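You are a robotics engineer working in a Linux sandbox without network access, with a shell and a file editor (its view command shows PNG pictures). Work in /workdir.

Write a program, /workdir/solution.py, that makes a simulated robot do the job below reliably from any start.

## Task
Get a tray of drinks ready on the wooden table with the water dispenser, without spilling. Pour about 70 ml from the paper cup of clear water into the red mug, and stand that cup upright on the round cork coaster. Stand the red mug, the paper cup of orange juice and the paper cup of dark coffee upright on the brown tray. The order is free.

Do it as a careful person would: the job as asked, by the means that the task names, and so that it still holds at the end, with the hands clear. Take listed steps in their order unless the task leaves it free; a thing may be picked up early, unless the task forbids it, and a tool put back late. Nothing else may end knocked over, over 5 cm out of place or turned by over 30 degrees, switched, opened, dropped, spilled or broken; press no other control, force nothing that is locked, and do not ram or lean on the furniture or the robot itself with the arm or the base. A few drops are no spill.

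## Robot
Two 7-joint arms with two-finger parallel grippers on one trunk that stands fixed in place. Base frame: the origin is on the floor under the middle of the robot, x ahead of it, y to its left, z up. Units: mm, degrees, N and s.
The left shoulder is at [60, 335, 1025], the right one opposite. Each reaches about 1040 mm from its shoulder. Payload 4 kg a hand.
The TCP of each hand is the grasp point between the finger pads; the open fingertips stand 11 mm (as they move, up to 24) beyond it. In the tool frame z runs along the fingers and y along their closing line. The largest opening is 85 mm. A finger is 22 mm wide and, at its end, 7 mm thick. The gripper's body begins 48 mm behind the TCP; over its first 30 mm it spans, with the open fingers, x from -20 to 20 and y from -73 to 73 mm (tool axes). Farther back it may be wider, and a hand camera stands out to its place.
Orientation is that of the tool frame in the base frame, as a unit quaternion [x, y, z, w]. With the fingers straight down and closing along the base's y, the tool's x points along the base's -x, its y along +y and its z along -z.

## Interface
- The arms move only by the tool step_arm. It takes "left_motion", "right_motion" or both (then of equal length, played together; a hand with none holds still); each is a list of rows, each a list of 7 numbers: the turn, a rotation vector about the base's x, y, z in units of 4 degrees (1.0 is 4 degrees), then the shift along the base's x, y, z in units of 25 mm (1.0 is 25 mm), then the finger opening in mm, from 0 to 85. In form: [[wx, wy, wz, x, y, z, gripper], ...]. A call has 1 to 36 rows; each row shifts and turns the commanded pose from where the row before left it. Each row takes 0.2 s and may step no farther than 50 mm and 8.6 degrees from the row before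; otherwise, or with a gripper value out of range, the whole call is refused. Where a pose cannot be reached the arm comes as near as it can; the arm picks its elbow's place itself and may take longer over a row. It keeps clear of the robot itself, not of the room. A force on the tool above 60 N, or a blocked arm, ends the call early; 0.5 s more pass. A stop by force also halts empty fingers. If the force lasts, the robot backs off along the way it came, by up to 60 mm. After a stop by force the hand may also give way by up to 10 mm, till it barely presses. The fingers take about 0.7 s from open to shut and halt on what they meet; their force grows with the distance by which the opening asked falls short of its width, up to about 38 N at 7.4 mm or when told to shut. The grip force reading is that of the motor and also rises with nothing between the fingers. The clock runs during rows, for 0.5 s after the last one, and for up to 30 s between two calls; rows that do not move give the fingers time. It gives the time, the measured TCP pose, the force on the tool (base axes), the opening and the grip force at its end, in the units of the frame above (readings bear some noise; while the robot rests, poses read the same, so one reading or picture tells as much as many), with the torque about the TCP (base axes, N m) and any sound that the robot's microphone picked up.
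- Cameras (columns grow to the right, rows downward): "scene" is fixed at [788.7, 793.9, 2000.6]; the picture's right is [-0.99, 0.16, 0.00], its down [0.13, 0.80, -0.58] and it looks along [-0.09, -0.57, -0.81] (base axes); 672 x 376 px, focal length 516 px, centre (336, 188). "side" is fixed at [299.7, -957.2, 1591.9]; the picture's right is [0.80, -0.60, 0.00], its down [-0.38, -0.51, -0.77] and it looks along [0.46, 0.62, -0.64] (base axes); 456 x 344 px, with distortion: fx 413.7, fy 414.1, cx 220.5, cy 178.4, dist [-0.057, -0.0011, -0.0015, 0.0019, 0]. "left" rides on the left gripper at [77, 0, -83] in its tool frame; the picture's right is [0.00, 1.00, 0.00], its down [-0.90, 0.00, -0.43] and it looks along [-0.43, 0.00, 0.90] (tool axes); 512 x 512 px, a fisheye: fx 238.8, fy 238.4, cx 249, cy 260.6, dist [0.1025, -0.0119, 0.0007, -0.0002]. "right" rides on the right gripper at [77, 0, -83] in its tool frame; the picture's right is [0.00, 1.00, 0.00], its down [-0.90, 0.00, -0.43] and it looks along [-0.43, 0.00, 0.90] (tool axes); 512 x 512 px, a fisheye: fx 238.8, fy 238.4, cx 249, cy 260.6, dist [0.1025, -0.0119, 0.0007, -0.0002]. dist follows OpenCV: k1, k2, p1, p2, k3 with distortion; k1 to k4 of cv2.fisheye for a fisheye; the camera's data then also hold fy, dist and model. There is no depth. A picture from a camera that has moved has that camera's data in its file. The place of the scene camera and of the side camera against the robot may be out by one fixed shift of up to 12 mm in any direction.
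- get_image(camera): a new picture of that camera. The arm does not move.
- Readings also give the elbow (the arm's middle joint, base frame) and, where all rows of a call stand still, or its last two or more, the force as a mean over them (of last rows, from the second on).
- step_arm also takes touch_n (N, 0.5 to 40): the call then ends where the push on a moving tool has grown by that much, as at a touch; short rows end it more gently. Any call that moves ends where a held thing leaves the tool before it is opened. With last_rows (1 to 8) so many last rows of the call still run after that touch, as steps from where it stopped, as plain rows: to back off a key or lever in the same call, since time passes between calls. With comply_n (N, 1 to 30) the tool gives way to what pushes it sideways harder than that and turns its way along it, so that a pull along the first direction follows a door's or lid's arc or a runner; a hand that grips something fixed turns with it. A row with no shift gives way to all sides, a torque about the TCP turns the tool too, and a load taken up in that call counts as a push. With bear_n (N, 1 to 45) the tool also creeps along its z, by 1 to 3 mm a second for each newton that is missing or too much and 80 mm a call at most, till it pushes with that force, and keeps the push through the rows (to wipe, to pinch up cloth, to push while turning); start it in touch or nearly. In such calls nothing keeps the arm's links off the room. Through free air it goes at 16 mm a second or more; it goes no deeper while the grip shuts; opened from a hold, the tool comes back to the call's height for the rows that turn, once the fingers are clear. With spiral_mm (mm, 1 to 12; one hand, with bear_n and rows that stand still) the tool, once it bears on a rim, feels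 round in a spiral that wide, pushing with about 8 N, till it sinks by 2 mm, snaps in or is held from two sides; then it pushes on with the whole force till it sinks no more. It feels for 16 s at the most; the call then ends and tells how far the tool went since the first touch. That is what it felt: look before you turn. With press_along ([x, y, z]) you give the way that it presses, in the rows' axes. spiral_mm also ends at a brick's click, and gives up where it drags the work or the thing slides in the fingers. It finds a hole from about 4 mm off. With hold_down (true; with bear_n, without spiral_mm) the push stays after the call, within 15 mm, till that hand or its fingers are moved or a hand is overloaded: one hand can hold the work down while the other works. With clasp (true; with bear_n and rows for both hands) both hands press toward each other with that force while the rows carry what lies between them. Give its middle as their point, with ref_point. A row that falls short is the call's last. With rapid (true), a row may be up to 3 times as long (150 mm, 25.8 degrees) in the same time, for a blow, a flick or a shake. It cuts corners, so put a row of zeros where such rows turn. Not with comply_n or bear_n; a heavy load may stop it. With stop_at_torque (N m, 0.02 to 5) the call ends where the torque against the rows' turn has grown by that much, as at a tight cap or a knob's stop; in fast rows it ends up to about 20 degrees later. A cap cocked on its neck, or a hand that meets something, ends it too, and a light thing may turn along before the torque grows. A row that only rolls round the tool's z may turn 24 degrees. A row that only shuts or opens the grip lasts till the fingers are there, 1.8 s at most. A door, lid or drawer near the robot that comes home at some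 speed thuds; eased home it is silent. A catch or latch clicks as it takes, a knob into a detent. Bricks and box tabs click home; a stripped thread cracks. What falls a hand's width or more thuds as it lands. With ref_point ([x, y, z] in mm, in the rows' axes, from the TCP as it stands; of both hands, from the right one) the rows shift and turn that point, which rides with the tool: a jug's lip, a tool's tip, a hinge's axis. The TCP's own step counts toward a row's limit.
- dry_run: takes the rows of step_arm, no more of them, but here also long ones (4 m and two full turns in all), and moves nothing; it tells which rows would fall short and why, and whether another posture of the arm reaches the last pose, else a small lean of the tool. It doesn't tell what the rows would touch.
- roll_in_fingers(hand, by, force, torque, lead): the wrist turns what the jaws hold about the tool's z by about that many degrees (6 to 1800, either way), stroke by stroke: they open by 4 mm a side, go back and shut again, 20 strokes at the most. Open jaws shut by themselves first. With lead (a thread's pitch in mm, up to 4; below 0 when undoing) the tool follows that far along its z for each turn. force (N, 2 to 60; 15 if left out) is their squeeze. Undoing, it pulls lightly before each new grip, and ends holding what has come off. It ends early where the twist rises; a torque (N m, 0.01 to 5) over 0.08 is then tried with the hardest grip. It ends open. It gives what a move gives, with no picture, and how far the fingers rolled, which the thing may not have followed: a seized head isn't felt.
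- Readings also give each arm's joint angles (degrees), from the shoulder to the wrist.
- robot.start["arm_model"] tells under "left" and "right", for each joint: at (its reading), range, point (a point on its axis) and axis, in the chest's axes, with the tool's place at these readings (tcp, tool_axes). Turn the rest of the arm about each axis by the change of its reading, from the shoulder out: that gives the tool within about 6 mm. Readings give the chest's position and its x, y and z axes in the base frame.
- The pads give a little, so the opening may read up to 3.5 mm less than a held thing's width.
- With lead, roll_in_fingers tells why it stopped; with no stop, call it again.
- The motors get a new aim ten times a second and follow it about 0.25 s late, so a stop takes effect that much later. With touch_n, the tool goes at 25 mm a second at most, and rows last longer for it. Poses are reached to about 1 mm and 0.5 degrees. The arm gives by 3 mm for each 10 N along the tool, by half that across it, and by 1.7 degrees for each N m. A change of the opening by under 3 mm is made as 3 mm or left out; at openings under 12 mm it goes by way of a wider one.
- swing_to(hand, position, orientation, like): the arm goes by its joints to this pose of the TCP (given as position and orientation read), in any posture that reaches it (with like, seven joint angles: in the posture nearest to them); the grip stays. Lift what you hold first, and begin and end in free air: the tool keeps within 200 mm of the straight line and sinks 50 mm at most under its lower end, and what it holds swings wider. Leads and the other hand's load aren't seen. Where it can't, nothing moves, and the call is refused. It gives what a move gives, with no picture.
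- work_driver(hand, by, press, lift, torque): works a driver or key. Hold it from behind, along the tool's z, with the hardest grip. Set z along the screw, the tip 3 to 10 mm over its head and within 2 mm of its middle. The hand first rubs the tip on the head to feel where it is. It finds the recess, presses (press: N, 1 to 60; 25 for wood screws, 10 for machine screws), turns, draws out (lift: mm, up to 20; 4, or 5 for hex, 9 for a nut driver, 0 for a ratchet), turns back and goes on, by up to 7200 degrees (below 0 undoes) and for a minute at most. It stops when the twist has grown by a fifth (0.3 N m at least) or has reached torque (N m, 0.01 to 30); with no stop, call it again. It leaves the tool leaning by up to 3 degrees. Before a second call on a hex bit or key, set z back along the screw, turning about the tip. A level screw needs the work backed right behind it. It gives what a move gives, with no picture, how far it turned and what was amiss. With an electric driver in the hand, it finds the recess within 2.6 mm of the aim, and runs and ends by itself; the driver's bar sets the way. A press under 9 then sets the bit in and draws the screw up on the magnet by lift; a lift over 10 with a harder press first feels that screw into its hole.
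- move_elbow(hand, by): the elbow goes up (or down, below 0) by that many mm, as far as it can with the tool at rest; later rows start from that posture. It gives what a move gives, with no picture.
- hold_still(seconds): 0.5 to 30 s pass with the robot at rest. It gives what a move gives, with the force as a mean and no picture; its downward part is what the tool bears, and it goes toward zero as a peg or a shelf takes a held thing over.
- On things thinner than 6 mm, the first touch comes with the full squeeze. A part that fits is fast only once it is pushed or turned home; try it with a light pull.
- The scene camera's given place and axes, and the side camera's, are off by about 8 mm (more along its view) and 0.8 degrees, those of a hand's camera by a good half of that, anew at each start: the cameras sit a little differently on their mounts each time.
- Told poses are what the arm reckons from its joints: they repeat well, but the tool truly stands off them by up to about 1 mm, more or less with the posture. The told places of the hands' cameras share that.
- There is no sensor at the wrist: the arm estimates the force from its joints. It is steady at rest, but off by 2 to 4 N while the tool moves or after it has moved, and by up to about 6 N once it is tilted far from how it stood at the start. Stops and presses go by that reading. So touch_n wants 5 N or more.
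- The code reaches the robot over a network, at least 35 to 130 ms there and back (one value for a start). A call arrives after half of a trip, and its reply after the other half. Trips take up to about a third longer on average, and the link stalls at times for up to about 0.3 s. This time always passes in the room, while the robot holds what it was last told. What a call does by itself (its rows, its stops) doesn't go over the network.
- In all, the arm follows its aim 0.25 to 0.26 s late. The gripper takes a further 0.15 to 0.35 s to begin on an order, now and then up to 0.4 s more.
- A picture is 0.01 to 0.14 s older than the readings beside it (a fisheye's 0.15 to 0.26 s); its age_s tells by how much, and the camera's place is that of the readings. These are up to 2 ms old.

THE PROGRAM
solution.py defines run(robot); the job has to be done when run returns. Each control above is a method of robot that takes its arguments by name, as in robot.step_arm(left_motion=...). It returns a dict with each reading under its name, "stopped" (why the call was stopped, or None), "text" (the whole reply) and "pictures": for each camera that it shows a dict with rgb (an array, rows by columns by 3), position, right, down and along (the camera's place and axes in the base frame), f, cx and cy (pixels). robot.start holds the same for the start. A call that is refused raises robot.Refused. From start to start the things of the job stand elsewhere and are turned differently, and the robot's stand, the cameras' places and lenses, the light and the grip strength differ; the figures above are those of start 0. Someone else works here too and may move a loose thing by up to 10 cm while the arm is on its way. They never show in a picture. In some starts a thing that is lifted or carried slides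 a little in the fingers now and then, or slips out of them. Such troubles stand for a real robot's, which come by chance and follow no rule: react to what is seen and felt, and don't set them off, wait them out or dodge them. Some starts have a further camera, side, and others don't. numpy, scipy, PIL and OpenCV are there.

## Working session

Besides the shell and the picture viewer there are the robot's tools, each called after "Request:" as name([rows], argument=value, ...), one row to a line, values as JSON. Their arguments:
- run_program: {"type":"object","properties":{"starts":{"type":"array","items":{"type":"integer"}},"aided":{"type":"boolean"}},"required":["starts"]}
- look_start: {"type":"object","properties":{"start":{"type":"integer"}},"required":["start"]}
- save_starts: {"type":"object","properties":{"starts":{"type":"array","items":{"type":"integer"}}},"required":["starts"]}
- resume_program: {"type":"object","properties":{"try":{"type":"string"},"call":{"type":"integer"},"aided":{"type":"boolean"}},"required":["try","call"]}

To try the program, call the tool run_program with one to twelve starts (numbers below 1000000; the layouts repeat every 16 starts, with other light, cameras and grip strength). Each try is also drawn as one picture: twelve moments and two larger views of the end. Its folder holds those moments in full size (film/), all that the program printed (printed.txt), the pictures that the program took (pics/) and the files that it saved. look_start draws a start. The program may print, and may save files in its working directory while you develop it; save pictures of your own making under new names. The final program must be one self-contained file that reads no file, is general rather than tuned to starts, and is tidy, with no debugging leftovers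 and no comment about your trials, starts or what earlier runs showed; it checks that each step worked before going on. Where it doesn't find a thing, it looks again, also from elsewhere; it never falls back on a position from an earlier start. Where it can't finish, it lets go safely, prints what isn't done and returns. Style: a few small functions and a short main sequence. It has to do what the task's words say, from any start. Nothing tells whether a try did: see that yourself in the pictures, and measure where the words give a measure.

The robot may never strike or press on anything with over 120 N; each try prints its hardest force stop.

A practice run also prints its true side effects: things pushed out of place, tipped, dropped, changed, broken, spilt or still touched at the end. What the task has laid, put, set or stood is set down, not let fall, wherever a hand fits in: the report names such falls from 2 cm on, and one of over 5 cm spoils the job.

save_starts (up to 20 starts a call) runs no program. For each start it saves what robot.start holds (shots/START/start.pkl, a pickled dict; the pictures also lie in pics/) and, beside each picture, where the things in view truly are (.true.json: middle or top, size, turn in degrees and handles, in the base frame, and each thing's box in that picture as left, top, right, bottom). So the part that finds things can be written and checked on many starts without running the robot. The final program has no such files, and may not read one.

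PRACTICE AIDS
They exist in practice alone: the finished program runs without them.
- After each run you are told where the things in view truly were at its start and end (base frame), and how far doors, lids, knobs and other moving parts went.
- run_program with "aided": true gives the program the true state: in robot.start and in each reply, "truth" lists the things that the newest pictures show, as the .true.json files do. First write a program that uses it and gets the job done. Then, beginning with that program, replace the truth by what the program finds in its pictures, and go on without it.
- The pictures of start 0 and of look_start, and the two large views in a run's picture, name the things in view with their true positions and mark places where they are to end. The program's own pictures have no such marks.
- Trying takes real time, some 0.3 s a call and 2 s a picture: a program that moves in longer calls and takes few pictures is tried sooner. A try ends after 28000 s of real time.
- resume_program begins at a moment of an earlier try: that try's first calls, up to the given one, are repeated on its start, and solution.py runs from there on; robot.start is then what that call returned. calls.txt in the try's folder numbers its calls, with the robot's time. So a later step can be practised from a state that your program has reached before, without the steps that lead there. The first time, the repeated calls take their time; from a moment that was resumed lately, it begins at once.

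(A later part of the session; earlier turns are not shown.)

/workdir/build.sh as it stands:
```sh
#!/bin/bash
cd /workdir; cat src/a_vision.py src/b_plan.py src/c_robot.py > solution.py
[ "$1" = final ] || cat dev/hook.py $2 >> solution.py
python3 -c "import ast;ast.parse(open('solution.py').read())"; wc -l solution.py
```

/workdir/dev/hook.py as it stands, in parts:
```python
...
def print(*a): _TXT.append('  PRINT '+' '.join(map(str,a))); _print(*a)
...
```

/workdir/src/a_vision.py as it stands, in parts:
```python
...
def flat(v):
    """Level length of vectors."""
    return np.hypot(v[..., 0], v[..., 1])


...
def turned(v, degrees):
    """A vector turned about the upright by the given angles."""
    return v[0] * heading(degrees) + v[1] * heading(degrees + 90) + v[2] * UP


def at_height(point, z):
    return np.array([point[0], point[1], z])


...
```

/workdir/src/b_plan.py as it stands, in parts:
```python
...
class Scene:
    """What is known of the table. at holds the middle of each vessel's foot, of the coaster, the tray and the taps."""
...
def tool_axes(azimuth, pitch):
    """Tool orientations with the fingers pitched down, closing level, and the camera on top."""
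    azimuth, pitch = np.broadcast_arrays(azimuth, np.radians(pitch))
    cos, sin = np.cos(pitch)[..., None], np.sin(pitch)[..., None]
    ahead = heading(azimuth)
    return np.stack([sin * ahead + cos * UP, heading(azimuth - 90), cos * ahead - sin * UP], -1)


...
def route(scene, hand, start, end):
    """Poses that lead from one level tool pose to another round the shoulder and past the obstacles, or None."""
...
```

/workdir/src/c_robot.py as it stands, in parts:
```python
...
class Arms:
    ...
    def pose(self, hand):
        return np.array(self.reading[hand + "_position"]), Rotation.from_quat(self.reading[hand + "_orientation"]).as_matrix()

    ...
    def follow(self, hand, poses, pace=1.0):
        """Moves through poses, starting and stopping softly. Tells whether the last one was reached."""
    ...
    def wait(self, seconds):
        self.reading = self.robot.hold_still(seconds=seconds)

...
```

```bash
cd /workdir && python3 dev/cl.py 046_start416 222 256; echo; cat runs/048_start416/printed.txt | cut -c1-200; echo; grep -v ' pic ' runs/048_start416/log.txt | cut -c1-220 | tail -22
cat > dev/gs.py <<'E'
"""accepted grip state vs what followed"""
import sys,re,glob,numpy as np
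GR={"juice":60,"coffee":60,"water":56,"mug":66}
rows=[]
for p in sorted(glob.glob('runs/0[2-4]*/log.txt')):
    run=p.split('/')[1]
    if int(run[:3])<29 or int(run[:3]) in(35,36,37,38,39,47,48): continue
    name=None; cur=None
    for l in open(p):
        m=re.search(r'JOB (\w+) (\w+) p(\d+)',l)
        if m: name=m[2]; cur=None; holds=[]; continue
        m=re.match(r'\d+ [\d.]+ hold ([\d.]+)/([\d.]+)',l)
        if m:
            holds.append((float(m[1]),float(m[2])))
            if cur: cur['g'].append(float(m[1]))
        m=re.match(r"(\d+) [\d.]+ step_arm.*gap (\S+)/(\S+).*\['(\w+):\d+', '(\w+):",l)
        if m:
            if m[4]=='grip' and m[5]=='close_on': holds=[]; cur=None; closing=True; continue
            if m[4]=='carry' and cur is None and name and holds:
                h=np.array(holds); cur=dict(run=run,n=m[1],name=name,gap=h[-4:,0].mean()-GR[name],F=h[-4:,1].mean(),hunt=np.ptp(h[:,0]),nh=len(h),g=[],left=0,z=[]); rows.append(cur)
            if m[4]=='grip' and cur: cur=None; name=None
            if cur: cur['g'].append(float(m[2]))
        if cur and 'left the tool' in l and ' ! ' in l: cur['left']+=1
        m=re.search(r'inhand \w+ \[(.*?)\]',l)
        if m and cur: cur['z'].append([float(x) for x in m[1].split()])
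import pickle; pickle.dump(rows,open('dev/gs.pkl','wb'))
for name in('juice coffee','water'):
    R=[r for r in rows if r['name'] in name]; print(name,len(R))
    for r in sorted(R,key=lambda r:r['gap']):
        g=np.array(r['g'])-GR[r['name']]; z=np.array(r['z'])
        if r['gap']>0.6 or np.ptp(g)>2.5 or r['F']<1.3: print(' ',r['run'],r['n'],'gap%.1f F%.1f hunt%.0f'%(r['gap'],r['F'],r['hunt']),'later %.1f..%.1f'%(g.min(),g.max()),'left',r['left'],'slid',(z[-1]-z[0]).round() if len(z) else None)
    print(np.histogram([r['gap'] for r in R],np.arange(-2,2.1,.5))[0])
E
python3 dev/gs.py
```

```text
222 t343.3 approach[751,-249,809] g85.1/0.0 | inhand coffee [ 0.5 0.3 18.5] 1.02 | 225 t346.0 grip[751,-250,808] g70.4/0.1 | 226 t348.3 grip[750,-250,808] g61.2/4.8 | STOP 1 (right hand) LEFT | h 62.3/3.3,69.7/0.1,55.2/9.8,61.2/2.0,61.2/1.1,61.2/1.3,61.2/0.6,61.2/1.4 | inhand coffee [ 2.7 0.6 20.3] 0.94 | 236 t358.5 carry[751,-248,823] g61.2/1.2 | h 61.2/1.3 | inhand coffee [ 2.9 0.6 20.6] 0.94 | 239 t362.2 carry[751,-250,933] g61.2/1.2 | h 61.2/1.1 | inhand coffee [ 2.6 0.7 20.3] 0.94 | 243 t366.0 travel[716,-334,990] g61.2/0.7 | h 61.2/1.6 | note juice[ 933. -598.6 754. ] mug[759.8 -56.5 750. ] handle 4 | 247 t371.0 travel[606,-432,991] g60.0/0.1 | heard: thud | h 60.0/0.1 | heard: thud, thud | note coaster[727.9 85.2 756. ] juice[ 933. -598.6 754. ] mug[759.8 -56.5 750. ] tray[ 843.9 -588.7 754. ] handle 4 | 251 t376.0 travel[827,-621,936] g60.0/0.1 | h 60.0/0.1 | inhand coffee None | h 60.0/0.1 | inhand coffee None

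start 367.7 (array([-12.,   0.,  12.]), 1) 61.2 1.0 [22 24] None
0.3 372.5 (array([-14.,   0.,  13.]), 2) 61.2 1.1 [-74 -68] None
0.3 377.1 (array([-13.,   0.,  12.]), 2) 61.2 1.1 [21 23] None
0.5 380.2 (array([-15.,   0.,  13.]), 3) 61.2 1.7 [-74 -68] None
0.5 383.2 (array([-14.,  -0.,  12.]), 3) 61.2 1.0 [20 23] None
0.7 386.6 (array([ 12., 269., 320.]), 0) 70.4 0.3 [-74 -68] None
0.7 389.4 (array([ 18., 227., 323.]), 0) 60.7 0.1 [21 23] None
1 392.1 (array([ 11., 269., 321.]), 0) 60.7 0.1 [-74 -68] None
1 394.8 (array([ 16., 228., 322.]), 0) 60.7 0.0 [20 23] None
1 397.6 (array([ 10., 271., 319.]), 0) 60.7 0.1 [-74 -69] None
1 400.2 (array([ 17., 225., 324.]), 0) 60.7 0.1 [22 24] None
1 403.0 (array([ 12., 270., 319.]), 0) 60.7 0.2 [-74 -68] None
1 405.6 (array([ 16., 227., 323.]), 0) 60.7 0.0 [21 24] None

3 380.2 step_arm right [604.6, -430.6, 989.9] F[-1.6, 1.6, 0.0] gap 61.2/1.7 q[-74, 40, -68, 114, 23, 8, 24] e1353  ['_run:1356', 'run:1341']
  PRINT 0.5 380.2 (array([-15.,   0.,  13.]), 3) 61.2 1.7 [-74 -68] None
4 383.2 step_arm right [716.7, -334.5, 989.9] F[-3.1, 0.7, -1.0] gap 61.2/1.0 q[20, 28, 23, 106, -12, -1, -2] e1395  ['_run:1356', 'run:1341']
  PRINT 0.5 383.2 (array([-14.,  -0.,  12.]), 3) 61.2 1.0 [20 23] None
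5 386.6 step_arm right [605.2, -430.7, 990.3] F[-2.1, 2.4, 1.9] gap 70.4/0.3 q[-74, 40, -68, 114, 24, 8, 23] e1350  ['_run:1356', 'run:1341']
     ! heard: thud
  PRINT 0.7 386.6 (array([ 12., 269., 320.]), 0) 70.4 0.3 [-74 -68] None
6 389.4 step_arm right [716.1, -333.9, 989.6] F[-2.2, 1.0, 1.2] gap 60.7/0.1 q[21, 28, 23, 106, -11, -1, -4] e1396  ['_run:1356', 'run:1341']
     ! heard: thud
  PRINT 0.7 389.4 (array([ 18., 227., 323.]), 0) 60.7 0.1 [21 23] None
7 392.1 step_arm right [604.4, -431.6, 990.2] F[-1.1, 1.9, 1.8] gap 60.7/0.1 q[-74, 40, -68, 114, 25, 9, 23] e1351  ['_run:1356', 'run:1341']
  PRINT 1 392.1 (array([ 11., 269., 321.]), 0) 60.7 0.1 [-74 -68] None
8 394.8 step_arm right [716.4, -333.5, 990.1] F[-2.3, 1.2, 1.2] gap 60.7/0.0 q[20, 28, 23, 106, -10, -1, -4] e1396  ['_run:1356', 'run:1341']
  PRINT 1 394.8 (array([ 16., 228., 322.]), 0) 60.7 0.0 [20 23] None
9 397.6 step_arm right [605.1, -430.4, 990.3] F[-1.3, 2.1, 0.7] gap 60.7/0.1 q[-74, 40, -69, 114, 26, 9, 22] e1348  ['_run:1356', 'run:1341']
  PRINT 1 397.6 (array([ 10., 271., 319.]), 0) 60.7 0.1 [-74 -69] None
10 400.2 step_arm right [716.0, -334.3, 990.5] F[-2.9, 0.4, 0.4] gap 60.7/0.1 q[22, 28, 24, 106, -9, -1, -6] e1395  ['_run:1356', 'run:1341']
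  PRINT 1 400.2 (array([ 17., 225., 324.]), 0) 60.7 0.1 [22 24] None
11 403.0 step_arm right [605.2, -430.7, 990.1] F[-1.8, 1.6, 0.9] gap 60.7/0.2 q[-74, 40, -68, 113, 26, 9, 22] e1348  ['_run:1356', 'run:1341']
  PRINT 1 403.0 (array([ 12., 270., 319.]), 0) 60.7 0.2 [-74 -68] None
12 405.6 step_arm right [716.2, -333.8, 989.7] F[-2.6, -0.2, 1.0] gap 60.7/0.0 q[21, 28, 24, 106, -9, -1, -6] e1394  ['_run:1356', 'run:1341']
  PRINT 1 405.6 (array([ 16., 227., 323.]), 0) 60.7 0.0 [21 24] None
juice coffee 114
  040_start334 224 gap0.3 F1.1 hunt0 later 0.1..0.5 left 1 slid [-1. -0. -0.]
  031_start306 54 gap0.5 F1.2 hunt0 later 0.5..0.8 left 0 slid [-0.  1.  2.]
  040_start410 186 gap0.5 F0.9 hunt0 later 0.5..0.5 left 1 slid [-0. -0. -1.]
  030_start0 172 gap0.6 F2.5 hunt0 later 0.5..0.5 left 1 slid [-1.  1. -0.]
  029_start100 42 gap0.7 F2.2 hunt0 later 0.7..0.7 left 1 slid [  6.   0. -13.]
  029_start100 186 gap0.7 F2.1 hunt0 later 0.7..0.7 left 0 slid [  1.   1. -10.]
  029_start112 175 gap0.7 F1.2 hunt5 later 0.7..0.7 left 1 slid [ 1.  0. -1.]
  029_start112 227 gap0.7 F2.3 hunt0 later 0.7..0.7 left 0 slid [0. 0. 0.]
  040_start334 276 gap0.7 F1.4 hunt0 later 0.5..0.9 left 1 slid [ 0. -1. -7.]
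  040_start409 43 gap0.7 F1.2 hunt0 later 0.7..0.7 left 0 slid [-1.  0. -2.]
  040_start409 182 gap0.7 F1.5 hunt0 later 0.7..0.7 left 0 slid [ 0.  0. -2.]
  044_start413 43 gap0.7 F1.8 hunt0 later 0.7..0.7 left 1 slid [ 0. -0. -0.]
  044_start413 232 gap0.7 F1.5 hunt0 later 0.7..0.7 left 1 slid [-1. -0. -1.]
  046_start432 229 gap0.7 F2.4 hunt0 later 0.7..0.7 left 0 slid [0. 1. 1.]
  029_start102 43 gap0.8 F1.9 hunt0 later 0.8..0.8 left 0 slid [  2.   0. -13.]
  029_start107 42 gap0.8 F1.8 hunt0 later 0.1..0.8 left 0 slid [-1.  0. -4.]
  029_start114 42 gap0.8 F2.5 hunt0 later 0.8..1.2 left 1 slid [-1.  1. -3.]
  029_start114 98 gap0.8 F3.2 hunt0 later 0.8..0.8 left 0 slid [-1.  1.  3.]
  030_start0 43 gap0.8 F2.5 hunt0 later 0.8..0.8 left 0 slid [-1.  1. -0.]
  030_start205 231 gap0.8 F1.7 hunt0 later 0.8..1.2 left 0 slid [-1.  0. -3.]
  030_start206 209 gap0.8 F2.0 hunt0 later 0.8..0.8 left 1 slid [ 0.  1. -3.]
  030_start206 346 gap0.8 F1.9 hunt0 later 0.8..0.8 left 1 slid [1. 0. 2.]
  032_start312 57 gap0.8 F2.1 hunt0 later 0.8..1.2 left 1 slid [-1.  0. -1.]
  032_start312 344 gap0.8 F2.0 hunt0 later 0.8..0.8 left 0 slid [-0. -0. -0.]
  032_start312 406 gap0.8 F2.5 hunt0 later 0.8..0.8 left 0 slid [-0. -0.  1.]
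  033_start329 226 gap0.8 F2.2 hunt0 later 0.8..0.8 left 0 slid [-0. -0.  2.]
  040_start407 43 gap0.8 F1.9 hunt0 later 0.4..0.8 left 0 slid [  0.  -1. -12.]
  040_start407 182 gap0.8 F1.9 hunt0 later 0.8..0.8 left 0 slid [-0. -1.  0.]
  040_start410 238 gap0.8 F1.7 hunt0 later 0.8..1.2 left 0 slid [ 1. -0. -0.]
  044_start403 175 gap0.8 F1.8 hunt0 later 0.8..0.8 left 0 slid [ 0. -0.  1.]
  044_start405 43 gap0.8 F1.7 hunt0 later 0.8..1.2 left 0 slid [-1.  0.  0.]
  044_start406 43 gap0.8 F2.2 hunt0 later 0.8..0.8 left 0 slid [-2.  0. -1.]
  044_start406 91 gap0.8 F2.0 hunt0 later 0.8..0.8 left 1 slid [-1.  0.  0.]
  046_start1008 43 gap0.8 F2.3 hunt0 later 0.8..0.8 left 0 slid [ 1. -1.  0.]
  046_start1008 193 gap0.8 F2.1 hunt0 later 0.8..0.8 left 1 slid [ 0. -1.  1.]
  046_start1008 242 gap0.8 F2.4 hunt0 later 0.8..0.8 left 0 slid [-0. -0.  1.]
  029_start111 42 gap0.8 F2.3 hunt0 later 0.5..0.9 left 1 slid [-0. -0.  2.]
  030_start206 264 gap0.9 F2.4 hunt0 later 0.8..0.8 left 0 slid [ 4. -1. -4.]
  029_start111 94 gap0.9 F2.3 hunt0 later 0.5..0.9 left 0 slid [ 0. -1.  1.]
  030_start215 182 gap0.9 F2.2 hunt0 later 0.9..0.9 left 0 slid [-1. -0.  1.]
  031_start307 280 gap0.9 F1.6 hunt0 later 0.9..0.9 left 1 slid [ 1.  1. -0.]
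  031_start307 338 gap0.9 F1.9 hunt0 later 0.9..0.9 left 0 slid [-0. -0.  1.]
  031_start307 388 gap0.9 F2.1 hunt0 later 0.9..0.9 left 0 slid [0. 1. 0.]
  032_start307 291 gap0.9 F2.0 hunt0 later 0.9..0.9 left 0 slid [0. 1. 1.]
  033_start323 229 gap0.9 F2.6 hunt0 later 0.9..0.9 left 0 slid [-1.  1.  1.]
  040_start334 124 gap0.9 F2.4 hunt0 later 0.9..0.9 left 1 slid [-1. -0.  0.]
  044_start412 43 gap0.9 F1.7 hunt0 later 0.9..0.9 left 0 slid [ 1.  0. -5.]
  044_start412 91 gap0.9 F2.6 hunt0 later 0.9..0.9 left 0 slid [-1.  1.  0.]
  030_start0 224 gap0.9 F2.2 hunt0 later 0.8..0.8 left 0 slid [-1.  0.  2.]
  030_start205 186 gap0.9 F2.0 hunt0 later 0.8..0.8 left 0 slid [ 1. -1. -1.]
  033_start323 180 gap1.0 F0.9 hunt0 later 0.9..1.2 left 0 slid [-0.  1.  0.]
  044_start405 91 gap1.0 F1.0 hunt0 later 0.8..1.2 left 1 slid [-0.  0.  0.]
  033_start334 238 gap1.1 F2.4 hunt0 later 0.9..0.9 left 0 slid [-0. -0.  0.]
  030_start201 43 gap1.1 F2.0 hunt0 later 0.8..1.1 left 0 slid [-1.  1. -2.]
  030_start201 174 gap1.1 F2.2 hunt0 later 0.8..1.1 left 1 slid [  3.  -0. -27.]
  030_start206 164 gap1.1 F2.7 hunt0 later 0.8..0.8 left 0 slid [ 1. -0.  0.]
  030_start206 309 gap1.1 F2.1 hunt0 later -6.9..0.5 left 1 slid [ 1. -0. -0.]
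  040_start334 176 gap1.1 F2.4 hunt0 later 0.9..0.9 left 0 slid [-1. -0. -3.]
  029_start112 43 gap1.2 F2.0 hunt0 later 0.7..0.7 left 0 slid [1. 0. 0.]
  030_start202 43 gap1.2 F2.0 hunt0 later 0.9..1.2 left 0 slid [-0. -0.  0.]
  030_start202 217 gap1.2 F2.2 hunt0 later 0.9..1.2 left 0 slid [-1. -1.  2.]
  030_start205 43 gap1.2 F2.3 hunt0 later 0.8..0.8 left 0 slid [ 2. -0. -5.]
  030_start215 43 gap1.2 F2.2 hunt0 later 0.9..1.2 left 0 slid [-2. -0.  0.]
  030_start215 227 gap1.2 F2.8 hunt0 later 0.9..1.2 left 0 slid [-0. -0.  0.]
  031_start301 57 gap1.2 F2.0 hunt0 later 0.0..3.6 left 3 slid [-4. -1. 11.]
  031_start301 427 gap1.2 F2.6 hunt0 later 0.8..1.2 left 0 slid [-1. -0.  2.]
  031_start307 434 gap1.2 F2.8 hunt0 later 0.9..0.9 left 0 slid [-1.  1. -1.]
  032_start301 61 gap1.2 F2.0 hunt0 later 0.8..0.8 left 0 slid [-0. -1. -0.]
  032_start301 121 gap1.2 F2.3 hunt0 later 1.2..1.2 left 0 slid [ 0. -1. -3.]
  032_start301 177 gap1.2 F2.3 hunt0 later 0.8..0.8 left 0 slid [-1.  0. -1.]
  032_start301 731 gap1.2 F2.0 hunt0 later 0.8..1.2 left 0 slid [-1. -1. -1.]
  032_start301 776 gap1.2 F2.4 hunt0 later 0.8..1.2 left 0 slid [-0. -1.  2.]
  032_start307 386 gap1.2 F2.3 hunt0 later -0.3..5.1 left 1 slid [0. 0. 0.]
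  032_start307 421 gap1.2 F2.5 hunt0 later 0.9..0.9 left 0 slid [0. 0. 0.]
  032_start312 451 gap1.2 F3.4 hunt0 later 1.2..1.6 left 0 slid [0. 1. 3.]
  033_start329 43 gap1.2 F2.5 hunt0 later 0.8..1.2 left 0 slid [-0.  0. -0.]
  040_start402 42 gap1.2 F3.2 hunt0 later 0.8..0.8 left 0 slid [0. 1. 2.]
  040_start402 90 gap1.2 F2.9 hunt0 later 0.8..1.2 left 0 slid [ 0.  2. -5.]
  040_start407 227 gap1.2 F2.2 hunt0 later 0.8..0.8 left 0 slid [ 2. -0. -5.]
  040_start410 43 gap1.2 F2.5 hunt0 later 0.5..0.5 left 0 slid [-0. -1.  1.]
  040_start415 42 gap1.2 F2.5 hunt0 later 0.9..1.2 left 0 slid [-1. -0.  0.]
  040_start415 90 gap1.2 F2.2 hunt0 later 0.9..1.2 left 0 slid [ 0.  0. -8.]
  044_start401 42 gap1.2 F2.1 hunt0 later 0.7..1.2 left 1 slid [-1.  0.  2.]
  044_start401 96 gap1.2 F1.9 hunt0 later 0.7..1.2 left 1 slid [-0.  0.  1.]
  044_start403 126 gap1.2 F1.8 hunt0 later 0.8..1.2 left 0 slid [ 1. -0.  0.]
  044_start404 42 gap1.2 F2.3 hunt0 later 0.8..1.2 left 0 slid [ 2.  1. -2.]
  044_start404 177 gap1.2 F2.2 hunt0 later 1.2..1.2 left 0 slid [ 0.  2. -9.]
  044_start406 143 gap1.2 F2.3 hunt0 later 0.8..1.2 left 0 slid [-1.  0.  1.]
  044_start408 43 gap1.2 F1.6 hunt0 later -3.2..9.9 left 0 slid [-1.  0. -0.]
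  044_start413 187 gap1.2 F2.3 hunt0 later 0.7..0.7 left 0 slid [ 1. -0.  0.]
  046_start416 236 gap1.2 F1.1 hunt14 later 0.0..1.2 left 0 slid [-0.  0. -0.]
  046_start432 43 gap1.2 F2.4 hunt0 later 0.7..0.7 left 0 slid [ 0.  1. -0.]
  046_start432 184 gap1.2 F3.1 hunt0 later 0.7..0.7 left 0 slid [0. 0. 0.]
  030_start202 172 gap1.4 F2.3 hunt0 later 1.2..1.2 left 0 slid [-0.  0.  0.]
  031_start301 169 gap1.6 F2.2 hunt0 later 1.2..1.2 left 0 slid [ 0. -0. -0.]
  031_start301 380 gap1.6 F2.5 hunt0 later 1.2..1.2 left 0 slid [-2. -1.  3.]
[ 0  2  1  3  8 55 43  2]
water 48
  030_start206 84 gap0.3 F1.1 hunt0 later 0.3..0.3 left 0 slid [ 11.   0. -11.]
  032_start312 122 gap0.6 F1.8 hunt0 later 0.6..0.6 left 0 slid [ 0. -0. -2.]
  030_start201 92 gap0.7 F2.3 hunt0 later 0.7..0.7 left 0 slid [-0. -0.  0.]
  031_start307 57 gap0.7 F2.0 hunt0 later 0.1..0.7 left 1 slid [ 0.  0. -0.]
  032_start307 57 gap0.7 F2.1 hunt0 later 0.7..0.7 left 0 slid [ 0.  0. -0.]
  044_start411 91 gap0.7 F2.2 hunt0 later 0.7..1.3 left 0 slid [ 4.  0. -2.]
  030_start205 106 gap0.8 F1.5 hunt9 later 0.4..0.8 left 0 slid [ 6.  0. -9.]
  030_start206 42 gap0.8 F1.8 hunt0 later -2.4..0.8 left 0 slid [0. 0. 0.]
  033_start323 127 gap0.8 F2.0 hunt0 later 0.8..0.8 left 1 slid [-0.  0.  0.]
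  040_start402 185 gap0.8 F1.8 hunt0 later 0.8..0.8 left 1 slid [  7.   0. -12.]
  044_start401 151 gap0.8 F2.0 hunt0 later 0.4..0.8 left 0 slid [3. 0. 1.]
  044_start405 148 gap0.8 F1.7 hunt0 later 0.4..0.8 left 0 slid [-1.  0.  0.]
  044_start406 243 gap0.8 F2.0 hunt0 later 0.8..1.2 left 0 slid [-0.  0.  0.]
  044_start412 232 gap0.8 F1.9 hunt0 later 0.8..0.8 left 0 slid [ 0. -1.  0.]
  046_start1008 92 gap0.8 F1.9 hunt0 later 0.8..0.8 left 1 slid [ 2.  0. -6.]
  029_start100 95 gap0.9 F1.9 hunt0 later 0.9..0.9 left 0 slid [ 8.  0. -8.]
  029_start112 92 gap0.9 F2.0 hunt0 later 0.9..0.9 left 0 slid [2. 0. 1.]
  033_start329 92 gap0.9 F2.3 hunt0 later 0.9..0.9 left 0 slid [ 8. -0. -8.]
  030_start0 92 gap1.1 F2.1 hunt0 later 0.8..1.2 left 0 slid [ 0. -1. -0.]
  030_start202 92 gap1.1 F2.1 hunt0 later 0.8..1.1 left 0 slid [0. 0. 0.]
  030_start215 91 gap1.1 F2.1 hunt0 later 0.8..1.1 left 0 slid [  9.  -0. -10.]
  033_start323 43 gap1.1 F1.7 hunt0 later 0.8..1.1 left 0 slid [ 0. -0. -0.]
  046_start432 92 gap1.1 F2.0 hunt0 later 1.1..1.1 left 0 slid [-0. -0. -0.]
  029_start107 91 gap1.2 F2.5 hunt0 later 0.7..0.7 left 0 slid [ 1. -0.  0.]
  031_start301 220 gap1.2 F2.2 hunt0 later 0.8..1.2 left 0 slid [-0. -1. -1.]
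  032_start301 240 gap1.2 F2.2 hunt0 later 1.2..1.2 left 0 slid [ 1. -1. -1.]
  033_start329 176 gap1.2 F2.0 hunt0 later 1.2..1.2 left 0 slid [ 0. -0.  0.]
  044_start403 43 gap1.2 F1.7 hunt0 later 0.8..1.2 left 0 slid [-1.  0.  0.]
  044_start404 91 gap1.2 F2.4 hunt0 later 0.8..0.8 left 1 slid [ 2. -0.  0.]
  040_start410 92 gap1.3 F2.0 hunt0 later 0.9..0.9 left 0 slid [ 2.  0. -2.]
  031_start301 318 gap1.5 F1.8 hunt0 later 1.2..1.2 left 0 slid [0. 1. 1.]
[ 0  4  2  3  7 19 12  1]
```

```bash
cd /workdir && python3 dev/cl.py 044_start408 34 75; echo; echo; python3 dev/cl.py 030_start206 300 335; echo; echo; python3 dev/cl.py 032_start307 380 415;  echo; echo; python3 dev/cl.py 031_start301 50 90
```

```text
inhand juice [ 0.4 -0.1 19.5] 1.01 | 35 t78.7 grip[647,294,809] g69.9/0.1 | 36 t80.8 grip[647,294,808] g61.2/1.7 | STOP 1 (right hand) LEFT | h 61.2/1.4,61.2/1.7,61.2/1.8,61.2/1.4,61.2/1.6 | inhand juice [ 1.8 -0.1 19.4] 0.94 | 43 t88.0 carry[647,294,822] g60.9/1.2 | h 60.9/1.2 | inhand juice [ 1.6 0.4 17.4] 0.94 | 46 t91.8 carry[648,294,936] g61.2/0.9 | h 60.9/0.7 | inhand juice [ 1.5 0.3 17.7] 0.94 | 50 t97.5 travel[530,-217,990] g60.9/0.8 | h 60.9/1.4 | note mug[ 678.3 -110. 750. ] tray[ 610.8 -491.3 754. ] water[793.8 81.7 750. ] handle 172 | 54 t102.3 travel[694,-457,940] g61.2/1.0 | h 61.2/1.1 | inhand juice [ 1.5 0.4 18.2] 0.93 | 57 t106.0 lower[693,-457,828] g61.2/0.8 | h 61.2/0.3 | inhand juice [ 1.7 0.2 18.1] 0.93 | 60 t110.1 lower[693,-456,814] g69.9/0.0 | h 56.8/12.9 | inhand juice [ 0.3 0.6 17. ] 0.84 | 63 t113.2 grip[693,-457,814] g85.3/0.1 | 64 t115.1 release[637,-448,872] g85.3/0.1 | note juice[ 693.7 -456.5 754. ] handle 172 | 67 t118.2 release[639,-448,940] g85.3/0.1 | note juice[ 693.7 -456.5 754. ] handle 172 | 71 t124.5 travel[251,-861,1095] g85.3/0.1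 | 72 t126.6 swing[252,-861,1095] g85.3/0.1 | JOB right water p30 az30 [594.2 15.3 756. ] c13 | 74 t131.4 approach[668,-502,998] g85.3/0.0 | 75 t135.9 approach[737,49,919] g85.3/0.0


inhand juice [ 0.2 0.7 18.5] 1.02 | 301 t435.7 grip[650,-205,809] g70.4/0.1 | 302 t436.8 grip[650,-205,810] g60.8/2.1 | h 61.1/2.2,61.1/2.2,61.1/2.3,61.1/2.0,61.1/2.1 | inhand juice [ 1. -0.8 17.4] 0.93 | 309 t444.4 carry[650,-204,822] g53.1/0.0 | STOP 3 (right hand) LEFT | h 60.5/1.3,60.5/1.4,60.5/1.6,60.5/1.5,60.5/1.7 | inhand juice [-3.5 -0.9 4.9] 0.91 | 316 t451.0 carry[650,-204,822] g60.5/1.5 | h 60.5/1.0 | inhand juice [-2.8 -1. 4.6] 0.91 | PRINT Setback: the juice does not come along | 319 t453.6 grip[650,-204,823] g85.1/0.1 | 320 t455.7 shift_to[651,-204,935] g85.1/0.1 | 322 t458.1 travel[563,-254,990] g85.1/0.0 | note coaster[621.2 199.2 756. ] coffee[ 743.6 -511.9 754. ] juice[ 650.2 -204.3 750. ] mug[604.5 15.3 750. ] handle 244 | 326 t465.3 travel[252,-862,1095] g85.1/0.0 | 327 t468.0 swing[251,-862,1095] g85.1/0.0 | JOB right juice p40 az20 [ 620.4 -615.2 754. ] c0 | 329 t474.0 approach[598,-223,934] g85.1/0.2 | note juice[ 650.2 -204.3 750. ] mug[604.6 14.2 750. ] handle 244 | 332 t477.1 approach[597,-223,864] g85.1/0.1 | note juice[ 646.7 -205.1 750. ] handle 244 | 335 t480.7 approach[647,-205,808] g85.1/0.0


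h 61.2/2.7,61.2/2.6,61.2/2.2,61.2/2.2,61.2/2.2 | inhand juice [ 0.1 -1.1 18.1] 0.93 | 386 t644.4 carry[751,2,824] g65.1/16.4 | STOP 4 (right hand) LEFT | h 59.7/2.9,59.7/2.3,59.7/2.5,59.7/3.1,59.7/2.5 | inhand juice [-3.9 -1.1 4.4] 0.88 | PRINT Setback: the juice does not come along | 393 t651.8 grip[751,2,824] g85.2/0.2 | 394 t654.1 shift_to[751,1,934] g85.2/0.1 | 396 t656.4 travel[664,-48,990] g85.2/0.2 | note coaster[668.3 163.2 756. ] juice[751.1 1.6 750. ] handle 60 | 400 t665.7 travel[251,-862,1095] g85.2/0.0 | 401 t666.7 swing[251,-862,1095] g85.2/0.1 | JOB right juice p50 az30 [ 752.4 -432.4 754. ] c12 | 403 t671.3 approach[664,-548,1009] g85.2/0.0 | 404 t675.7 approach[702,-26,934] g85.2/0.1 | note coaster[668.3 163.2 756. ] juice[751.1 1.6 750. ] handle 60 | 407 t679.0 approach[703,-26,865] g85.2/0.0 | note coaster[668.3 163.2 756. ] juice[748. -0.5 750. ] handle 60 | 410 t682.9 approach[748,0,809] g85.2/0.0 | inhand juice [ 0.6 -0.4 18.9] 1.03 | 413 t685.6 grip[748,0,809] g70.5/0.1 | 414 t687.0 grip[747,0,810] g60.9/2.6


50 t108.6 grip[845,159,809] g61.6/3.0 | h 61.2/2.0,61.2/2.1,61.2/1.6,61.2/2.1,61.2/2.1 | inhand juice [ 1.2 1.3 19.5] 0.92 | 57 t116.1 carry[839,155,822] g61.2/1.5 | h 61.2/1.2 | inhand juice [ 1.9 1.6 19.4] 0.92 | 60 t119.9 carry[840,153,935] g61.2/1.6 | h 61.2/2.0 | inhand juice [ 2.6 1.5 18.7] 0.93 | 64 t125.6 travel[596,-244,990] g61.2/0.8 | h 61.2/1.3 | note tray[ 678.4 -519.7 754. ] water[876.8 21.4 750. ] handle 324 | PRINT INJ aim tray [53. 41. 0.] | 68 t130.6 travel[805,-532,940] g61.2/1.7 | h 61.2/1.4 | note handle 324 | h 61.2/1.5 | inhand juice [ 1.9 0.9 19.2] 0.92 | 73 t135.9 lower[806,-532,830] g61.6/2.7 | h 61.2/2.6 | inhand juice [-0.5 1.1 22.4] 0.91 | 76 t139.6 lower[805,-531,811] g60.8/2.6 | h 60.8/2.4 | inhand juice [-3.7 0.9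 35.4] 0.88 | 79 t143.3 shift_to[806,-531,934] g60.4/1.8 | STOP 8 (right hand) LEFT | 81 t145.6 travel[739,-445,922] g60.4/1.2 | h 60.4/0.8 | note handle 324 | h 60.4/1.5 | inhand juice [-3.6 1.1 25.3] 0.93 | 86 t150.6 lower[739,-445,824] g60.8/1.8 | h 60.8/1.4 | inhand juice [-3.7 0.5 27.1] 0.94 | 89 t153.7 lower[741,-444,815] F[-2,-2,11] g63.6/7.8
```

```bash
cd /workdir && cat > dev/gs2.py <<'E'
"""force while carrying, for grips whose gap is >1 mm off"""
import sys,re,glob,numpy as np
GR={"juice":60,"coffee":60,"water":56,"mug":66}
rows=[]; closings=[]
for p in sorted(glob.glob('runs/0[2-9]*/log.txt')):
    run=p.split('/')[1]
    if int(run[:3])<29 or int(run[:3]) in(35,36,37,38,39,47,48): continue
    name=None; cur=None; cl=None
    for l in open(p):
        m=re.search(r'JOB (\w+) (\w+) p(\d+)',l)
        if m: name=m[2]; cur=None; cl=None; continue
        m=re.match(r'\d+ [\d.]+ hold ([\d.]+)/([\d.]+)',l)
        if m:
            if cur: cur['g'].append((float(m[1]),float(m[2])))
            elif cl: cl['h'].append((float(m[1]),float(m[2])))
        m=re.match(r"(\d+) [\d.]+ step_arm.*gap (\S+)/(\S+).*\['(\w+):\d+', '(\w+):",l)
        if m:
            if m[4]=='grip' and m[5]=='close_on':
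                cur=None
                if float(m[2])<GR[name]+8 or float(m[3])>1: cl=dict(run=run,n=m[1],name=name,h=[(float(m[2]),float(m[3]))],ok=False); closings.append(cl)
                continue
            if m[4]=='carry' and cur is None and name and cl:
                cl['ok']=True; cur=dict(run=run,n=m[1],name=name,g=[],cl=cl); rows.append(cur); cl=None
            if m[4]=='grip' and cur: cur=None; name=None
            if cur: cur['g'].append((float(m[2]),float(m[3])))
for name in('juice coffee','water'):
    C=[c for c in closings if c['name'] in name]
    k=[np.ptp(np.array(c['h'])[:,0])>2.5 for c in C]
    print(name,'closings',len(C),'accepted',sum(c['ok'] for c in C),'hunted',sum(k),'hunted+accepted',sum(c['ok'] and x for c,x in zip(C,k)))
    for c,x in zip(C,k):
        if x or not c['ok']: print('   ',c['run'],c['n'],'ok' if c['ok'] else '--',' '.join('%.1f/%.1f'%h for h in c['h'][:7]),'end F%.1f'%np.array(c['h'])[-4:,1].mean())
    out=[]
    for r in rows:
        if r['name'] not in name: continue
        g=np.array(r['g']); e=g[:,0]-GR[r['name']]; s=(e>1.02)&(e<2)
        if s.sum()>=2: out.append((g[s,1].mean(),g[s,1].min(),s.sum(),r['run'],r['n'],np.ptp(e)>2.5,np.array(r['cl']['h'])[-4:,1].mean()))
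    print(' off>1 in carry:',len(out),'of',sum(r['name'] in name for r in rows))
    for o in sorted(out)[:14]: print('   meanF %.1f min %.1f n%d %s %s hunt %s F0 %.1f'%o)
E
python3 dev/gs2.py
```

```text
Traceback (most recent call last):
  File "/workdir/dev/gs2.py", line 20, in <module>
    if float(m[2])<GR[name]+8 or float(m[3])>1: cl=dict(run=run,n=m[1],name=name,h=[(float(m[2]),float(m[3]))],ok=False); closings.append(cl)
                   ~~^^^^^^
KeyError: None
```

```bash
cd /workdir && sed -i "s/if m\[4\]=='grip' and m\[5\]=='close_on':/if m[4]=='grip' and m[5]=='close_on' and name:/" dev/gs2.py && python3 dev/gs2.py
```

```text
juice coffee closings 116 accepted 114 hunted 8 hunted+accepted 7
    029_start102 129 -- 60.8/5.2 61.2/3.6 60.4/1.0 60.4/1.2 60.4/0.5 60.4/1.3 end F1.0
    029_start112 165 ok 61.7/2.2 59.5/4.8 64.3/7.6 61.7/0.0 60.7/1.9 60.7/0.7 60.7/1.5 end F1.2
    029_start115 166 ok 63.4/1.1 59.7/2.5 59.7/2.9 59.7/2.7 59.7/2.2 59.7/2.8 end F2.6
    033_start334 276 -- 66.8/2.8 60.9/1.2 61.1/1.0 60.9/0.8 60.9/0.8 end F0.9
    040_start334 217 ok 56.7/19.7 60.5/1.3 60.1/1.4 60.1/1.2 60.5/0.9 60.5/1.0 end F1.1
    044_start405 84 ok 54.4/12.1 61.2/1.1 60.8/1.0 60.8/1.2 61.2/1.0 61.2/0.8 end F1.0
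    044_start411 166 ok 55.5/11.8 56.4/13.5 60.0/3.1 60.0/2.2 60.0/2.7 60.0/2.2 60.0/1.8 end F2.2
    046_start416 36 ok 57.5/14.3 60.5/3.3 60.5/3.6 60.7/3.5 59.6/1.8 59.6/1.0 59.6/1.6 end F1.3
    046_start416 226 ok 61.2/4.8 62.3/3.3 69.7/0.1 55.2/9.8 61.2/2.0 61.2/1.1 61.2/1.3 end F1.1
 off>1 in carry: 22 of 114
   meanF 0.8 min 0.3 n5 044_start408 43 hunt True F0 1.6
   meanF 0.9 min 0.1 n13 044_start405 91 hunt False F0 1.0
   meanF 1.2 min 0.7 n6 046_start416 236 hunt False F0 1.1
   meanF 1.3 min 0.4 n11 044_start403 126 hunt False F0 1.8
   meanF 1.5 min 0.9 n13 031_start301 169 hunt False F0 2.2
   meanF 1.6 min 1.3 n2 040_start415 42 hunt False F0 2.5
   meanF 1.7 min 0.8 n11 031_start301 57 hunt True F0 2.0
   meanF 1.7 min 1.2 n16 032_start301 121 hunt False F0 2.3
   meanF 1.7 min 1.3 n10 030_start202 172 hunt False F0 2.3
   meanF 1.8 min 1.6 n3 044_start401 42 hunt False F0 2.1
   meanF 1.8 min 1.4 n12 044_start404 177 hunt False F0 2.2
   meanF 1.8 min 1.5 n11 031_start301 380 hunt False F0 2.5
   meanF 1.8 min 1.7 n3 032_start301 776 hunt False F0 2.4
   meanF 1.9 min 1.7 n2 030_start202 43 hunt False F0 2.0
water closings 53 accepted 47 hunted 5 hunted+accepted 3
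    029_start111 135 ok 57.1/4.9 60.5/6.7 55.6/16.8 58.0/6.5 65.9/0.1 56.5/2.8 56.5/2.4 end F2.2
    030_start205 85 -- 57.2/2.6 54.0/19.5 56.8/2.0 56.8/1.0 56.8/1.2 56.8/1.2 end F1.4
    030_start205 92 -- 56.4/0.5 56.4/0.7 56.4/0.4 56.4/1.7 56.4/1.5 end F1.1
    030_start205 98 ok 57.2/2.3 65.6/0.0 56.8/1.1 56.8/1.4 56.8/1.6 56.8/1.2 56.8/1.8 end F1.5
    030_start206 65 -- 56.8/1.7 56.0/0.0 56.3/0.8 56.3/0.5 56.3/0.4 end F0.4
    030_start206 71 -- 56.8/1.3 56.8/1.2 56.8/1.5 56.8/0.9 56.8/1.1 end F1.2
    030_start206 77 ok 54.1/3.7 56.8/2.8 56.3/0.8 56.3/1.2 56.3/1.1 56.3/1.2 end F1.1
    040_start409 85 -- 56.8/2.0 56.8/1.6 56.8/1.2 56.8/1.4 56.8/1.2 end F1.3
    044_start413 92 -- 51.7/0.0 56.8/1.4 56.8/1.9 56.8/1.3 56.8/1.3 end F1.5
 off>1 in carry: 12 of 47
   meanF 1.5 min 0.9 n13 031_start301 318 hunt False F0 1.8
   meanF 1.6 min 1.1 n24 033_start323 43 hunt False F0 1.7
   meanF 1.6 min 0.9 n41 032_start301 240 hunt False F0 2.2
   meanF 1.6 min 1.2 n12 033_start329 176 hunt False F0 2.0
   meanF 1.7 min 1.2 n29 030_start215 91 hunt False F0 2.1
   meanF 1.7 min 1.1 n22 030_start202 92 hunt False F0 2.1
   meanF 1.8 min 1.2 n24 044_start403 43 hunt False F0 1.7
   meanF 1.8 min 1.6 n16 031_start301 220 hunt False F0 2.2
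   meanF 1.8 min 1.5 n35 046_start432 92 hunt False F0 2.0
   meanF 1.8 min 1.3 n17 030_start0 92 hunt False F0 2.1
   meanF 1.9 min 1.7 n3 044_start406 243 hunt False F0 2.0
   meanF 2.0 min 1.6 n4 044_start411 91 hunt False F0 2.2
```

```bash
cd /workdir && cat > dev/e_rep4.py <<'E'
def _run(robot):
    arms,scene=Arms(robot),Scene(); h='right'; arms.opening[h]=OPENING; scene.at['taps']=np.array([931.,-232,889])
    out=[]
    def say(t):
        r=arms.reading; out.append('%s:%s/%s%s'%(t,r[h+'_finger_gap'],r[h+'_gripper_force'],'S' if r['stopped'] else '')); return not 60.3<r[h+'_finger_gap']<63 or 'thud' in r['text']
    a=arms.pose(h); b=(np.array([605.,-431,990]),tool_axes(20,40))
    def go():
        for k in range(HOLDS):
            arms.wait(10)
            if say('h'): return
        for k,pace in enumerate(PACES):
            arms.follow(h,route(scene,h,arms.pose(h),(b,a)[k%2]),pace)
            if say(pace): return
    go(); print(' '.join(out))
OPENING,HOLDS,PACES=60.0,6,[.3]*8+[.45]*12+[1]*8
E
./build.sh dev dev/e_rep4.py
```

```text
1361 solution.py
```

Request:
resume_program(try="046_start416", call=246, aided=true)

```text
start 416: the program ran to its end; ended at 480 s after 17 calls; force stops 0; side effects: cup was dropped, not set down; picture: runs/049_start416/film.png
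truly, at the start (base frame, mm): paper cup middle [908.0, 17.0, 790.0], turned -60.0 degrees; mug middle [780.0, -55.0, 797.0], turned 4.0 degrees; coaster top [729.0, 84.0, 756.0], turned -154.0 degrees; tray top [844.0, -590.0, 754.0], turned -29.0 degrees; paper cup middle [691.0, 304.0, 790.0], turned -19.0 degrees; paper cup middle [932.0, 214.0, 790.0], turned 147.0 degrees
truly, at the end (base frame, mm): paper cup middle [733.0, 83.0, 796.0], turned -34.0 degrees; mug middle [780.0, -55.0, 797.0], turned 4.0 degrees; coaster top [729.0, 84.0, 756.0], turned -154.0 degrees; tray top [844.0, -590.0, 754.0], turned -29.0 degrees; paper cup middle [934.0, -599.0, 794.0], turned -89.0 degrees; paper cup middle [598.0, -423.0, 790.0], turned 113.0 degrees; serving tray middle [844.0, -590.0, 761.0], turned -29.0 degrees; cold tap lever middle [943.0, -279.0, 913.0], turned to -0.0 degrees (shut 0.0, open 13.0); hot tap lever middle [943.0, -185.0, 913.0], turned to -0.0 degrees (shut 0.0, open 13.0); dispenser power switch middle [1027.0, -375.0, 990.0], turned to -12.0 degrees (shut -12.0, open 12.0)
truly, parts that move: cold tap lever turns from 0 (shut) to 13 (open) degrees: -0 at the start, -0 to -0 on the way, -0 at the end; hot tap lever turns from 0 (shut) to 13 (open) degrees: -0 at the start, -0 to -0 on the way, -0 at the end; dispenser power switch turns from -12 (shut) to 12 (open) degrees: -12 at the start, -12 to -12 on the way, -12 at the end
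h:61.2/1.4 h:61.2/0.9 h:61.2/1.1 h:61.2/0.7 h:61.2/1.4 h:61.2/1.4 0.3:61.2/0.9 0.3:61.2/1.0 0.3:61.2/1.3 0.3:61.2/0.9 0.3:61.2/1.6 0.3:61.2/1.3 0.3:61.2/1.1 0.3:61.2/1.5 0.45:61.2/1.2 0.45:61.2/1.0 0.45:60.0/0.1
```

```bash
cd /workdir && sed -i 's/^OPENING.*/OPENING,HOLDS,PACES=60.8,1,[1]*16/' dev/e_rep4.py && ./build.sh dev dev/e_rep4.py
```

```text
1361 solution.py
```

Request:
resume_program(try="046_start416", call=246, aided=true)

```text
start 416: the program ran to its end; ended at 421 s after 17 calls; force stops 0; side effects: cup is still touched; picture: runs/050_start416/film.png
truly, at the start (base frame, mm): paper cup middle [908.0, 17.0, 790.0], turned -60.0 degrees; mug middle [780.0, -55.0, 797.0], turned 4.0 degrees; coaster top [729.0, 84.0, 756.0], turned -154.0 degrees; tray top [844.0, -590.0, 754.0], turned -29.0 degrees; paper cup middle [691.0, 304.0, 790.0], turned -19.0 degrees; paper cup middle [932.0, 214.0, 790.0], turned 147.0 degrees
truly, at the end (base frame, mm): paper cup middle [733.0, 83.0, 796.0], turned -34.0 degrees; mug middle [780.0, -55.0, 797.0], turned 4.0 degrees; coaster top [729.0, 84.0, 756.0], turned -154.0 degrees; tray top [844.0, -590.0, 754.0], turned -29.0 degrees; paper cup middle [934.0, -599.0, 794.0], turned -89.0 degrees; paper cup middle [716.0, -334.0, 968.0], turned 96.0 degrees; cold tap lever middle [943.0, -279.0, 913.0], turned to -0.0 degrees (shut 0.0, open 13.0); hot tap lever middle [943.0, -185.0, 913.0], turned to -0.0 degrees (shut 0.0, open 13.0); drip grille middle [947.0, -232.0, 776.0], turned -90.0 degrees; drip tray middle [946.0, -232.0, 767.0], turned -90.0 degrees; serving tray middle [844.0, -590.0, 761.0], turned -29.0 degrees; water dispenser middle [1056.0, -232.0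, 933.0], turned -90.0 degrees
truly, parts that move: cold tap lever turns from 0 (shut) to 13 (open) degrees: -0 at the start, -0 to -0 on the way, -0 at the end; hot tap lever turns from 0 (shut) to 13 (open) degrees: -0 at the start, -0 to -0 on the way, -0 at the end
h:61.2/1.4 1:61.2/1.0 1:61.2/1.8 1:61.2/1.0 1:61.2/2.3 1:61.2/1.2 1:61.2/1.8 1:61.2/0.9 1:61.2/1.4 1:61.2/1.4 1:61.2/1.4 1:61.2/1.6 1:61.2/0.9 1:61.2/1.3 1:61.2/1.1 1:61.2/1.3 1:61.2/1.4
```

```bash
cd /workdir && cat > dev/e_rep5.py <<'E'
def _run(robot):
    arms,scene=Arms(robot),Scene(); h='right'; scene.at['taps']=np.array([931.,-232,889])
    out=[]
    def say(t):
        r=arms.reading; out.append('%s:%s/%s%s'%(t,r[h+'_finger_gap'],r[h+'_gripper_force'],'S' if r['stopped'] else '')); return not 60.3<r[h+'_finger_gap']<63 or 'thud' in r['text']
    a=arms.pose(h); b=(np.array([605.,-431,990]),tool_axes(20,40))
    def go():
        for k,o in enumerate((61.6,61.6,61.2,61.2,60.4,60.4,62.0,62.0)):
            arms.opening[h]=o
            arms.follow(h,route(scene,h,arms.pose(h),(b,a)[k%2]),.7)
            if say(o): return
    go(); print(' '.join(out))
E
./build.sh dev dev/e_rep5.py; python3 dev/cl.py 033_start334 28 60
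```

```text
1358 solution.py
28 t69.9 approach[716,78,865] g85.3/0.1 | note coffee[943. 192.2 750. ] water[776. 56.1 750. ] handle 244 | 31 t74.2 approach[768,60,793] g85.3/0.0 | inhand water [ 8.5 -1.2 35. ] 1.01 | 34 t77.3 grip[768,60,794] g66.4/0.1 | 35 t78.7 grip[769,59,795] g56.1/3.5 | h 55.6/2.5,55.6/2.3,55.6/2.1,55.6/2.5,55.6/2.4 | inhand water [ 9.4 0.5 35.3] 0.90 | 42 t86.2 carry[768,59,808] g55.6/1.5 | h 55.6/1.6 | inhand water [ 9.1 0.4 35.7] 0.90 | 45 t89.8 carry[769,58,919] g55.6/2.5 | h 55.6/1.8 | inhand water [ 9.1 0.3 36. ] 0.90 | h 55.6/1.9 | inhand water [ 9.1 0.3 35.9] 0.90 | depth 30.81 | h 55.6/2.4 | inhand water [ 9.1 0.4 35.8] 0.90 | depth 30.78 | LEVEL 30.8 poured 0.0 | 53 t97.7 travel[575,301,990] g56.1/0.1 | heard: thud / STOP 13 (left hand) LEFT | h 56.1/0.2 | heard: thud | h 56.1/0.1,56.1/0.1,56.1/0.0,56.1/0.1 | inhand water None
```

Request:
resume_program(try="046_start416", call=246, aided=true)

```text
start 416: the program ran to its end; ended at 389 s after 8 calls; force stops 0; side effects: cup is still touched; picture: runs/051_start416/film.png
truly, at the start (base frame, mm): paper cup middle [908.0, 17.0, 790.0], turned -60.0 degrees; mug middle [780.0, -55.0, 797.0], turned 4.0 degrees; coaster top [729.0, 84.0, 756.0], turned -154.0 degrees; tray top [844.0, -590.0, 754.0], turned -29.0 degrees; paper cup middle [691.0, 304.0, 790.0], turned -19.0 degrees; paper cup middle [932.0, 214.0, 790.0], turned 147.0 degrees
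truly, at the end (base frame, mm): paper cup middle [733.0, 83.0, 796.0], turned -34.0 degrees; mug middle [780.0, -55.0, 797.0], turned 4.0 degrees; coaster top [729.0, 84.0, 756.0], turned -154.0 degrees; tray top [844.0, -590.0, 754.0], turned -29.0 degrees; paper cup middle [934.0, -599.0, 794.0], turned -89.0 degrees; paper cup middle [716.0, -335.0, 969.0], turned 96.0 degrees; cold tap lever middle [943.0, -279.0, 913.0], turned to -0.0 degrees (shut 0.0, open 13.0); hot tap lever middle [943.0, -185.0, 913.0], turned to -0.0 degrees (shut 0.0, open 13.0); drip grille middle [947.0, -232.0, 776.0], turned -90.0 degrees; drip tray middle [946.0, -232.0, 767.0], turned -90.0 degrees; serving tray middle [844.0, -590.0, 761.0], turned -29.0 degrees; water dispenser middle [1056.0, -232.0, 933.0], turned -90.0 degrees
truly, parts that move: cold tap lever turns from 0 (shut) to 13 (open) degrees: -0 at the start, -0 to -0 on the way, -0 at the end; hot tap lever turns from 0 (shut) to 13 (open) degrees: -0 at the start, -0 to -0 on the way, -0 at the end
61.6:61.2/1.1 61.6:61.2/1.1 61.2:61.2/1.1 61.2:61.2/1.4 60.4:61.2/1.4 60.4:61.2/0.7 62.0:61.2/1.1 62.0:61.2/1.9
```

```bash
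cd /workdir && cat dev/e_rep2.py; cat dev/e_rep.py 2>/dev/null | head -30; grep -n JOB runs/033_start334/log.txt | head -2; sed -n 48,56p runs/033_start334/calls.txt | cut -c1-200
```

```text
V=dict(pitch=30,grasp=(5.0,0,36),ask=56.0,pace=1.0)
def _run(robot):
    arms,scene=Arms(robot),Scene(); h='left'; scene.at['taps']=np.array([830.,-182,889]); scene.at['water']=np.array([776.,56.5,750])
    GRASPS['water']=V['grasp']; GRIP['water']=V['ask']
    def say(t):
        r=arms.reading; tcp,B=arms.pose(h); c=[t for t in r.get('truth') or [] if t['name']=='paper cup' and 'centre' in t]
        c=c and min(c,key=lambda t:flat(np.array(t['centre'])-tcp))
        print(t,r['t'],tcp.round(),c and (turned(np.array(c['centre'])-tcp,-bearing(B[:,1])-90).round(),c['tilt']),r[h+'_finger_gap'],r[h+'_gripper_force'],r['stopped'] and 'STOP')
    az=round(bearing(arms.pose(h)[1][:,1])+90); B=tool_axes(az,V['pitch']); s=stance(scene,h,'water',scene.at['water'],az)
    if V['pitch']!=50 or V['grasp']!=(8,0,36): arms.go(h,[(s.around,B)],0.5)
    close_on(arms,h,'water'); arms.view(h); say('shut')
    arms.follow(h,[(s.raised,B)],0.15); arms.wait(1); arms.follow(h,[(s.lifted,B)],1); arms.wait(4); say('lifted')
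    a=arms.pose(h); b=(at_height([605,15],990)-turned((170,-230,0),-30),tool_axes(-30,V['pitch']))
    for k in range(3):
        arms.follow(h,route(scene,h,arms.pose(h),(b,a)[k%2]),V['pace']); say(k)
        if arms.reading['stopped']: break
def _run(robot):
    arms,scene=Arms(robot),Scene(); h='left'; arms.opening[h]=56.0; scene.at['taps']=np.array([830.,-182,889])
    def say(t):
        r=arms.reading; tcp,B=arms.pose(h); c=[t for t in r.get('truth') or [] if t['name']=='paper cup' and 'centre' in t]
        c=c and min(c,key=lambda t:flat(np.array(t['centre'])-tcp))
        print(t,r['t'],tcp.round(),c and (((np.array(c['centre'])-tcp)@B).round(),c['tilt']),r[h+'_finger_gap'],r[h+'_gripper_force'],r['stopped'] and 'STOP')
    say('start'); a=arms.pose(h); b=(at_height([605,15],990)-turned((170,-230,0),-30),tool_axes(-30,50))
    for k in range(3):
        arms.follow(h,route(scene,h,arms.pose(h),(b,a)[k%2]),0.37); say(k)
        if arms.reading['stopped']: print(arms.reading['text'][:200]); break
30:  > JOB left water p50 az-20 [622. 200. 756.] c15
280:  > JOB left coffee p40 az-10 [ 650. -200.  750.] c33
48 92.4 s hold_still
49 92.5 s get_image
50 93.9 s hold_still
51 94.0 s get_image
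52 94.5 s dry_run
53 97.7 s step_arm
54 98.8 s hold_still
55 99.9 s hold_still
56 101.0 s hold_still
```

```bash
cd /workdir && cat > dev/e_rep6.py <<'E'
def _run(robot):
    arms,scene=Arms(robot),Scene(); h='left'; arms.opening[h]=55.3; scene.at['taps']=np.array([830.,-182,889])
    def say(t):
        r=arms.reading; tcp,B=arms.pose(h); c=[t for t in r.get('truth') or [] if t['name']=='paper cup' and 'centre' in t]
        c=c and min(c,key=lambda t:flat(np.array(t['centre'])-tcp))
        print(t,r['t'],c and (((np.array(c['centre'])-tcp)@B).round(),c['tilt']),r[h+'_finger_gap'],r[h+'_gripper_force'],r['stopped'] and 'STOP')
    say('start'); a=arms.pose(h); b=(at_height([605,15],990)-turned((170,-230,0),-30),tool_axes(-30,50))
    for k in range(6):
        arms.follow(h,route(scene,h,arms.pose(h),(b,a)[k%2]),1); say(k)
        if arms.reading['stopped']: print(arms.reading['text'][:100]); break
E
./build.sh dev dev/e_rep6.py
```

```text
1356 solution.py
```

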